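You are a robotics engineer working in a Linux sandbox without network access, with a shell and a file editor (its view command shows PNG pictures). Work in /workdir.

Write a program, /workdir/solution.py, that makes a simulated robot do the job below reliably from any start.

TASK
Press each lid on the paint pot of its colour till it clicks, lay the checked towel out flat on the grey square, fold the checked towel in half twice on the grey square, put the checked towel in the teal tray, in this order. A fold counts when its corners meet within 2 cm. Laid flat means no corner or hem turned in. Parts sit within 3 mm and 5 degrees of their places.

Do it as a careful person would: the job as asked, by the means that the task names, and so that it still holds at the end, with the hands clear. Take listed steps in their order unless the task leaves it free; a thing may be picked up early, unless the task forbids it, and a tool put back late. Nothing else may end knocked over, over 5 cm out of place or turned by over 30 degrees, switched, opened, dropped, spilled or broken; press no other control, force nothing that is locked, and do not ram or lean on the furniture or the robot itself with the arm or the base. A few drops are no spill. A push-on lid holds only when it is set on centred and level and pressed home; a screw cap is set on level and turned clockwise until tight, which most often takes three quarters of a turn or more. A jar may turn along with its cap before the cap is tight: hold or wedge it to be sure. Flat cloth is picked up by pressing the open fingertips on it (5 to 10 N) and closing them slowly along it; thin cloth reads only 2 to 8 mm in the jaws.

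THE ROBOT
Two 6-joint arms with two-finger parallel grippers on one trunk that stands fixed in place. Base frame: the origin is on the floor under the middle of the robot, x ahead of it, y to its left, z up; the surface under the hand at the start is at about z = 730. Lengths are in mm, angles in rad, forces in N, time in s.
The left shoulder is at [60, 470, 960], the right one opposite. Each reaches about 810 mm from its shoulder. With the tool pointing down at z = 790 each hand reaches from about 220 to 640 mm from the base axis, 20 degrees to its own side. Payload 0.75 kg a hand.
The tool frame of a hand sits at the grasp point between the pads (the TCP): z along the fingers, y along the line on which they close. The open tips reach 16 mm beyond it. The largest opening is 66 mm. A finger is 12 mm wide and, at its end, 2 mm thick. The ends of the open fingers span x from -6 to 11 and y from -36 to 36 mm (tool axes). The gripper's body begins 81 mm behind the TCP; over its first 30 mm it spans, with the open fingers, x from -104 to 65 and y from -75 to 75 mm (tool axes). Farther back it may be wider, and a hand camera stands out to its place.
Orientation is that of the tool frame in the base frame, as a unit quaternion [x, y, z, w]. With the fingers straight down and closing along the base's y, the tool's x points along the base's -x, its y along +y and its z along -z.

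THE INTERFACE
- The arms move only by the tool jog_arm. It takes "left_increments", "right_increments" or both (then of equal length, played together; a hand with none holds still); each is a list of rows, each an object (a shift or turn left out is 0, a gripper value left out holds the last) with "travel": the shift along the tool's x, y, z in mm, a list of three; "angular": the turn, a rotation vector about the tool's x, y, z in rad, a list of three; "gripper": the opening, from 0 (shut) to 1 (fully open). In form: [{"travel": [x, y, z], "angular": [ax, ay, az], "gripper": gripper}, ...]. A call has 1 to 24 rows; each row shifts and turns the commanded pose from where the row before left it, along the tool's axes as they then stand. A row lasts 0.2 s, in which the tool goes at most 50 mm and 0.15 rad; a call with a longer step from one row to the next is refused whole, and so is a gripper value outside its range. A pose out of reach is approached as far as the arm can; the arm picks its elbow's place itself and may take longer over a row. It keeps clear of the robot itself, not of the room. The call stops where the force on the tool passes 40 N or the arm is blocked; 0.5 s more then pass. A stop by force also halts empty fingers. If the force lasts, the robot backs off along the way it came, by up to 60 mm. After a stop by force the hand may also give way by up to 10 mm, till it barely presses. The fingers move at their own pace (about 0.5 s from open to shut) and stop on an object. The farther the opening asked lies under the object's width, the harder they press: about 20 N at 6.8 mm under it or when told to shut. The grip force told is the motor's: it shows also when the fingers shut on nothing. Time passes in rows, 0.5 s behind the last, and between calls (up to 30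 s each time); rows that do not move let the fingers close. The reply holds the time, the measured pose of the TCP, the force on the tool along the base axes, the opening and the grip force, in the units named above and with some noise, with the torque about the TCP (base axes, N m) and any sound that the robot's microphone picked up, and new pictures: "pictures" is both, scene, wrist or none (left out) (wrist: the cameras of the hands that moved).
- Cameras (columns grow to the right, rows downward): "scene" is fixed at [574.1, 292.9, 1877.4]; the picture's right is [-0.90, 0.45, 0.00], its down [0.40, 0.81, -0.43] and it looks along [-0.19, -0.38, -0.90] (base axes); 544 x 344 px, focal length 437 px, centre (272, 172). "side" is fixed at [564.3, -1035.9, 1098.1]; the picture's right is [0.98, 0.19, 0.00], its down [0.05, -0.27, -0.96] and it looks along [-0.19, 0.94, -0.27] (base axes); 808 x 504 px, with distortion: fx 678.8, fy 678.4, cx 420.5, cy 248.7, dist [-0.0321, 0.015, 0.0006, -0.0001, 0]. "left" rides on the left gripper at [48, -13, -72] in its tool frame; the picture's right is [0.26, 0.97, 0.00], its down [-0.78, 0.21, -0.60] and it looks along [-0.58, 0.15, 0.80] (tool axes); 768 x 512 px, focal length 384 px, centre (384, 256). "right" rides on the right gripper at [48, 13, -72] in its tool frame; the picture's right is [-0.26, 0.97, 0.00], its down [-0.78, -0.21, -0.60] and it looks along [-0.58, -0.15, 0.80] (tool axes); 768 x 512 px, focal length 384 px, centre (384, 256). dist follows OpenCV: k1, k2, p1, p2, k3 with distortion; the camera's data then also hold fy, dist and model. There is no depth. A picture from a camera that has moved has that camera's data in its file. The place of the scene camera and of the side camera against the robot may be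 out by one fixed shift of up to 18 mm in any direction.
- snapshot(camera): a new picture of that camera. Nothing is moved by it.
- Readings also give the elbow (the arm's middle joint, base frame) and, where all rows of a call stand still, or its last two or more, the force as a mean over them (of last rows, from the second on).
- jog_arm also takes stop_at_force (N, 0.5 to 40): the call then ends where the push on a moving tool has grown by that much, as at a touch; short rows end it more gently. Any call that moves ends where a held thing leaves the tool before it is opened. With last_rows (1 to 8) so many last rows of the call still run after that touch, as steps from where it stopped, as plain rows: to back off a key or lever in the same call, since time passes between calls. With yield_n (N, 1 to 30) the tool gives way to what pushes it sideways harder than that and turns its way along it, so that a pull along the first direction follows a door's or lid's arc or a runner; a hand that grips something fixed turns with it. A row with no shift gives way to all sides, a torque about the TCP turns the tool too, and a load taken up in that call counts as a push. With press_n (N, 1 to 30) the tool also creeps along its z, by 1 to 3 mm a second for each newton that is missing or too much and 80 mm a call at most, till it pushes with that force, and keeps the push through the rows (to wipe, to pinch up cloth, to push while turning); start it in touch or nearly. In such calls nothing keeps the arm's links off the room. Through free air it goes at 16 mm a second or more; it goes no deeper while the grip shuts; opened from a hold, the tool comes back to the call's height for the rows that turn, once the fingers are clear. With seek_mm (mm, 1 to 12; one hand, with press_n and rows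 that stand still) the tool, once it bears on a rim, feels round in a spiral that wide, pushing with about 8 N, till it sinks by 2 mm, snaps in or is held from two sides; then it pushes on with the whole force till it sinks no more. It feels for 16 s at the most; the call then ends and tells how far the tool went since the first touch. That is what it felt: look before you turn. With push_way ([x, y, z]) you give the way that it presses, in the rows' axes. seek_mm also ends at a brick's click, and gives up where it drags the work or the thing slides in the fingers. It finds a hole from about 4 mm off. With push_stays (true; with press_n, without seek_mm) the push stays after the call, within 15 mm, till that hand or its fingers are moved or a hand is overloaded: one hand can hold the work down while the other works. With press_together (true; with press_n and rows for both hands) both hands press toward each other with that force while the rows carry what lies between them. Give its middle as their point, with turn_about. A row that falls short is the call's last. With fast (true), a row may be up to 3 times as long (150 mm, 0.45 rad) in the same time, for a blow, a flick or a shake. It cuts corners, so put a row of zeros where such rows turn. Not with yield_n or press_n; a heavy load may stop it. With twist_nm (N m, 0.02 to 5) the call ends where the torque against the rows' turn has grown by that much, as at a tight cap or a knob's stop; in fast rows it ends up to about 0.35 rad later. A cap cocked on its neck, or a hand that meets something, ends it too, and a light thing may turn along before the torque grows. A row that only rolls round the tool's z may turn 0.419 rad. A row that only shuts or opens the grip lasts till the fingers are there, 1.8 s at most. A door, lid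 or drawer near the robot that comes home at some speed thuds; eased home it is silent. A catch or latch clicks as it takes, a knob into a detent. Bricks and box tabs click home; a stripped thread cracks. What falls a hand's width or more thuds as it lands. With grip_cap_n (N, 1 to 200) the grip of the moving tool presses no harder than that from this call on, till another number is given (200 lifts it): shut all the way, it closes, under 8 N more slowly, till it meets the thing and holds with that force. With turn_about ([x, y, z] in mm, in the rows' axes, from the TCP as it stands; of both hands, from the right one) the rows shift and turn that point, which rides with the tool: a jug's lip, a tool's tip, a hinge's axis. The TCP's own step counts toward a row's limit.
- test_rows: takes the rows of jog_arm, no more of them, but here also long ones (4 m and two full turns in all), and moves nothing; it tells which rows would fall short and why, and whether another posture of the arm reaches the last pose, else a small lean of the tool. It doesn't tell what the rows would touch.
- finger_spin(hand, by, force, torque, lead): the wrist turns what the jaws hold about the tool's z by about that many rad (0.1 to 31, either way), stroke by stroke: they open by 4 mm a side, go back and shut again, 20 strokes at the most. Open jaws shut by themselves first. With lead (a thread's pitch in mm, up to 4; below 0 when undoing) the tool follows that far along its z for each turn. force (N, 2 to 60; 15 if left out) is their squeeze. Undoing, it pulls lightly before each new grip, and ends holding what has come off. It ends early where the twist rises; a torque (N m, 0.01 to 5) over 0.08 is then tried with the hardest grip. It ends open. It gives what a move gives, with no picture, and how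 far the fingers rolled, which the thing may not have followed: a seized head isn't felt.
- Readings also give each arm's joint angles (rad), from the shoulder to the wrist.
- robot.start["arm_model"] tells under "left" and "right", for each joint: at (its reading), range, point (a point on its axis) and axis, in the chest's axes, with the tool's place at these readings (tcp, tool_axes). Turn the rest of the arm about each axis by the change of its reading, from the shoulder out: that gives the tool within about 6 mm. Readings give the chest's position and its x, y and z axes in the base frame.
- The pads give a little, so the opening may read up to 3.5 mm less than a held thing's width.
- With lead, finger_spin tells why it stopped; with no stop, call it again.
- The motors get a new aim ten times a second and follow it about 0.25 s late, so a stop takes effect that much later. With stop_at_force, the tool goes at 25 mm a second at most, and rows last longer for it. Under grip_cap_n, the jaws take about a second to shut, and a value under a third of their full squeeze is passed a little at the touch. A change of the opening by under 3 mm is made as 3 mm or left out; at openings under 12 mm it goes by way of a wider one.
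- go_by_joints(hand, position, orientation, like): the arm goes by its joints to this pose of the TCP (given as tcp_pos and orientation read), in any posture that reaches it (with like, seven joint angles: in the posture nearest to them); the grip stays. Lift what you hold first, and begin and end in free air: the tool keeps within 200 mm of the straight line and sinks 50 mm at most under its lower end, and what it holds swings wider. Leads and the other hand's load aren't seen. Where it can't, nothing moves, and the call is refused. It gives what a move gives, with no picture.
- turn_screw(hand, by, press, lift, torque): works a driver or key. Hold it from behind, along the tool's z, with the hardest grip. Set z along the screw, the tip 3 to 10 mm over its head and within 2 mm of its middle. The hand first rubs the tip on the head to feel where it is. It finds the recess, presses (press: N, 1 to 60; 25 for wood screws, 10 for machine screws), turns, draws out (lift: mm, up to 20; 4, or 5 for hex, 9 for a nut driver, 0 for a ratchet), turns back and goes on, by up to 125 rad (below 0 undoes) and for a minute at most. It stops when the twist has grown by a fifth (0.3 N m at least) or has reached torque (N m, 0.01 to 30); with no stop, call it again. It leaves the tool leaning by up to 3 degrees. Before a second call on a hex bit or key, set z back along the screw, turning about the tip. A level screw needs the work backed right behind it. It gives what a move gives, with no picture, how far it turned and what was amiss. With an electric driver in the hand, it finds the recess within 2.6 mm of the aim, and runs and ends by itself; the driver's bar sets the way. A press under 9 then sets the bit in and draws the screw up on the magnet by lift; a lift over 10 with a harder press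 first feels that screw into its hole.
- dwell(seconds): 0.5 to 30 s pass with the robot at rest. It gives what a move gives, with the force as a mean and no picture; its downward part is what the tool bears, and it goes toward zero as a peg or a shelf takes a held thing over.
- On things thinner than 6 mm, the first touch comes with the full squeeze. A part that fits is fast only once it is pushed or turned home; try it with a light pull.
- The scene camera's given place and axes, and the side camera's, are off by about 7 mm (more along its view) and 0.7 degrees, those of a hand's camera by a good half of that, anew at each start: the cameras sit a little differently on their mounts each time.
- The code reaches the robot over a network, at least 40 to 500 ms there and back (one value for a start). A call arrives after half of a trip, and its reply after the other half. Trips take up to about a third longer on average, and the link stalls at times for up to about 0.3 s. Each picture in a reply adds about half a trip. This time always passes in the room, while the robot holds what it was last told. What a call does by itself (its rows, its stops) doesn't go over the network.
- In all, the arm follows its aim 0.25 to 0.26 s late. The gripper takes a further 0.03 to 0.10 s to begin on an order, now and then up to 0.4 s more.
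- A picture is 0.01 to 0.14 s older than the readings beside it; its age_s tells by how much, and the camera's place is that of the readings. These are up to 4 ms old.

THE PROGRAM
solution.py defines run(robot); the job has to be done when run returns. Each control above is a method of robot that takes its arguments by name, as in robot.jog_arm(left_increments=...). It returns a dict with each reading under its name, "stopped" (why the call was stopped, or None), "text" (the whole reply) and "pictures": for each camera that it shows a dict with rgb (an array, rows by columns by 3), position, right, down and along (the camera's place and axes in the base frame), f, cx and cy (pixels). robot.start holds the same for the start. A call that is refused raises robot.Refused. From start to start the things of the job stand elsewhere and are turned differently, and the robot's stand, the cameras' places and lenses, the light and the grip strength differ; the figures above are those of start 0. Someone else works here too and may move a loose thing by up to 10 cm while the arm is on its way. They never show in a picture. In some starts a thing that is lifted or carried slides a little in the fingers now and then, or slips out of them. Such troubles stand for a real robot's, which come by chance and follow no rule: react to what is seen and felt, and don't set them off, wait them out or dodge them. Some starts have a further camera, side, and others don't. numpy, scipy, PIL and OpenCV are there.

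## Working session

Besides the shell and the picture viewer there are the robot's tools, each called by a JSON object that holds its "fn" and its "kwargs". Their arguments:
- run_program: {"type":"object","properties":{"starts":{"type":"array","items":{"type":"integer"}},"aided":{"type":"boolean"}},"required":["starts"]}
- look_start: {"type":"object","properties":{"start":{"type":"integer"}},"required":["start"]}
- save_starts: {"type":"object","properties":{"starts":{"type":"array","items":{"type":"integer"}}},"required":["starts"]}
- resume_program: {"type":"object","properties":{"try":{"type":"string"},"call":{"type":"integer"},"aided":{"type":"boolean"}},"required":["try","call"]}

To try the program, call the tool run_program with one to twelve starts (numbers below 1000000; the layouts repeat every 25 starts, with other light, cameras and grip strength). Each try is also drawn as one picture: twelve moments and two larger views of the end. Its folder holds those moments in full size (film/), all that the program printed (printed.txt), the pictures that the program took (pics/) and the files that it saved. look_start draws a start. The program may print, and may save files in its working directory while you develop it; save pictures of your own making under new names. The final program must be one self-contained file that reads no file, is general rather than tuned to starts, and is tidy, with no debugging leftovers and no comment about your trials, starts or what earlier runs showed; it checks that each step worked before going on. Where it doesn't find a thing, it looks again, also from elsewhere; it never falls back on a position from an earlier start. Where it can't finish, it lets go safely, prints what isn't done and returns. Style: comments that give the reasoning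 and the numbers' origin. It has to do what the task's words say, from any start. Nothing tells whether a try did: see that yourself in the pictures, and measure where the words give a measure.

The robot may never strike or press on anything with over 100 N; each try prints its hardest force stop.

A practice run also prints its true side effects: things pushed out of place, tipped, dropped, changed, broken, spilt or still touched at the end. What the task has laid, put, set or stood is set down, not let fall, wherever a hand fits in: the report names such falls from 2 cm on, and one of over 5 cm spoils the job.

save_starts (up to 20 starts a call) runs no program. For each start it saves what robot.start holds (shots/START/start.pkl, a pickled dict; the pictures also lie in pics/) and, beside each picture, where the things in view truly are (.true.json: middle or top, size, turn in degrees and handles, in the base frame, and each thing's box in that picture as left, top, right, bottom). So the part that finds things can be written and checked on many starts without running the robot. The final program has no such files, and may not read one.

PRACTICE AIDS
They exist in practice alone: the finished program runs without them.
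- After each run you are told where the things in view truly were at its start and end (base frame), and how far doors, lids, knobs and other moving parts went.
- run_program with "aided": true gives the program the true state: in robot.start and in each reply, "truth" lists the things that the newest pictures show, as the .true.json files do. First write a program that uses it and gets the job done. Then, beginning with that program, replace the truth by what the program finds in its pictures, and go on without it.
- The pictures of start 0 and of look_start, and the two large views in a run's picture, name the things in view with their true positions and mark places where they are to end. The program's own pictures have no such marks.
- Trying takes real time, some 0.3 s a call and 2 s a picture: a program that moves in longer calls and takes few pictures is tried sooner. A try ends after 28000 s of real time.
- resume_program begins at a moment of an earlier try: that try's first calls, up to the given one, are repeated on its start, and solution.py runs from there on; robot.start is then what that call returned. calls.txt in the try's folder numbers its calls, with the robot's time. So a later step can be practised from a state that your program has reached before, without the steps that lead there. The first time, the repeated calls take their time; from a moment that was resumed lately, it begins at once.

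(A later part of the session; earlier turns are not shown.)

View /workdir/tmp/s210.png

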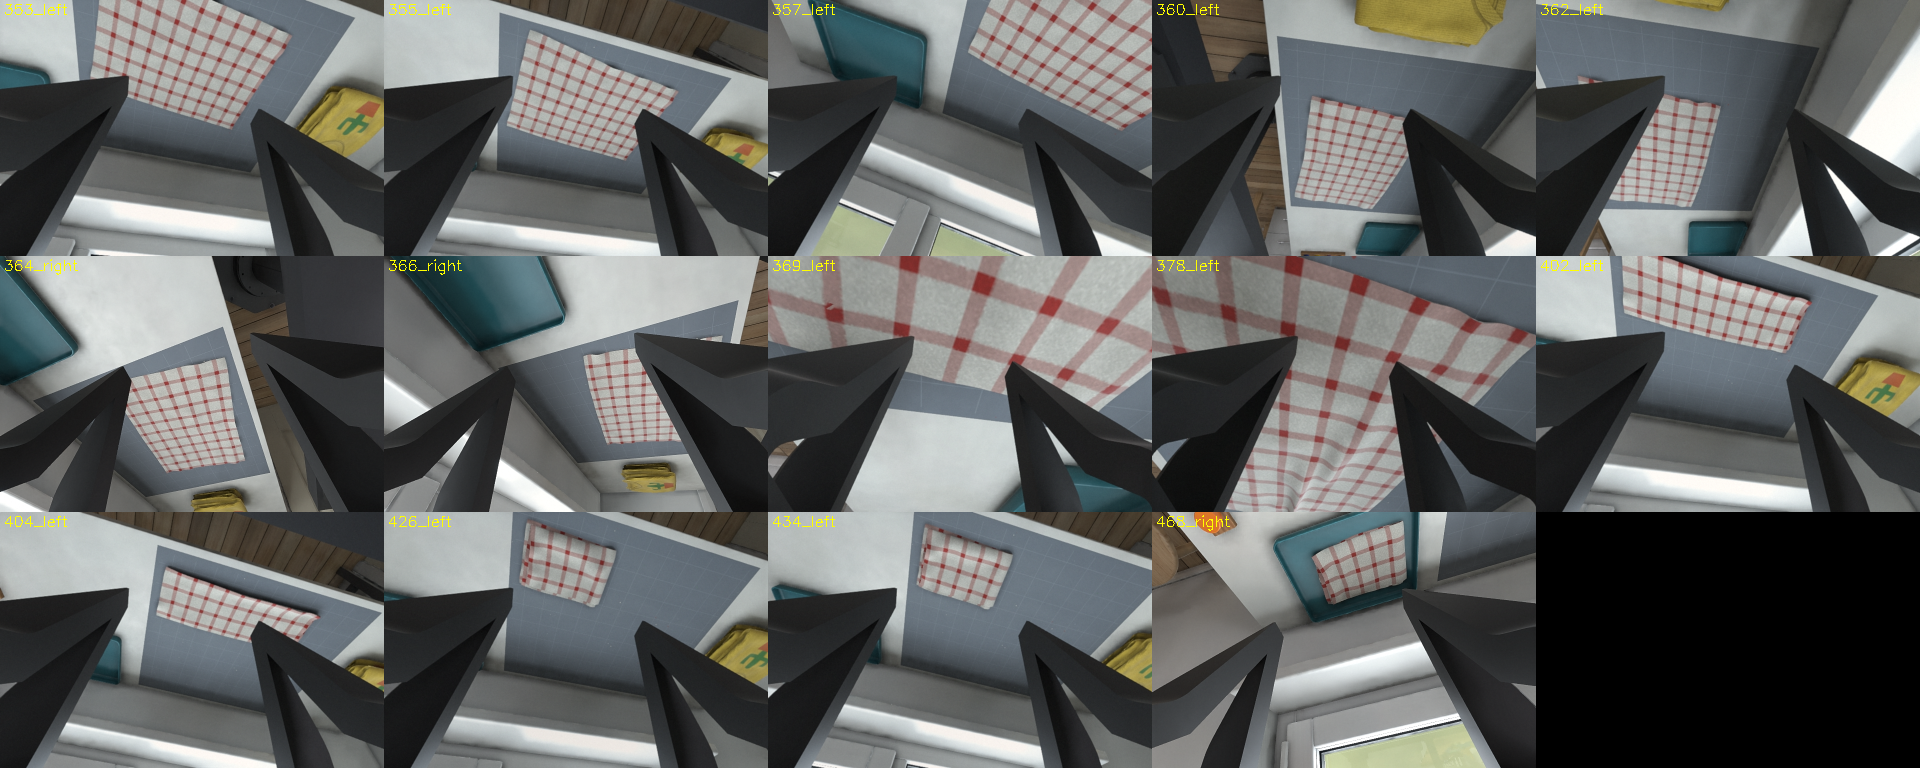

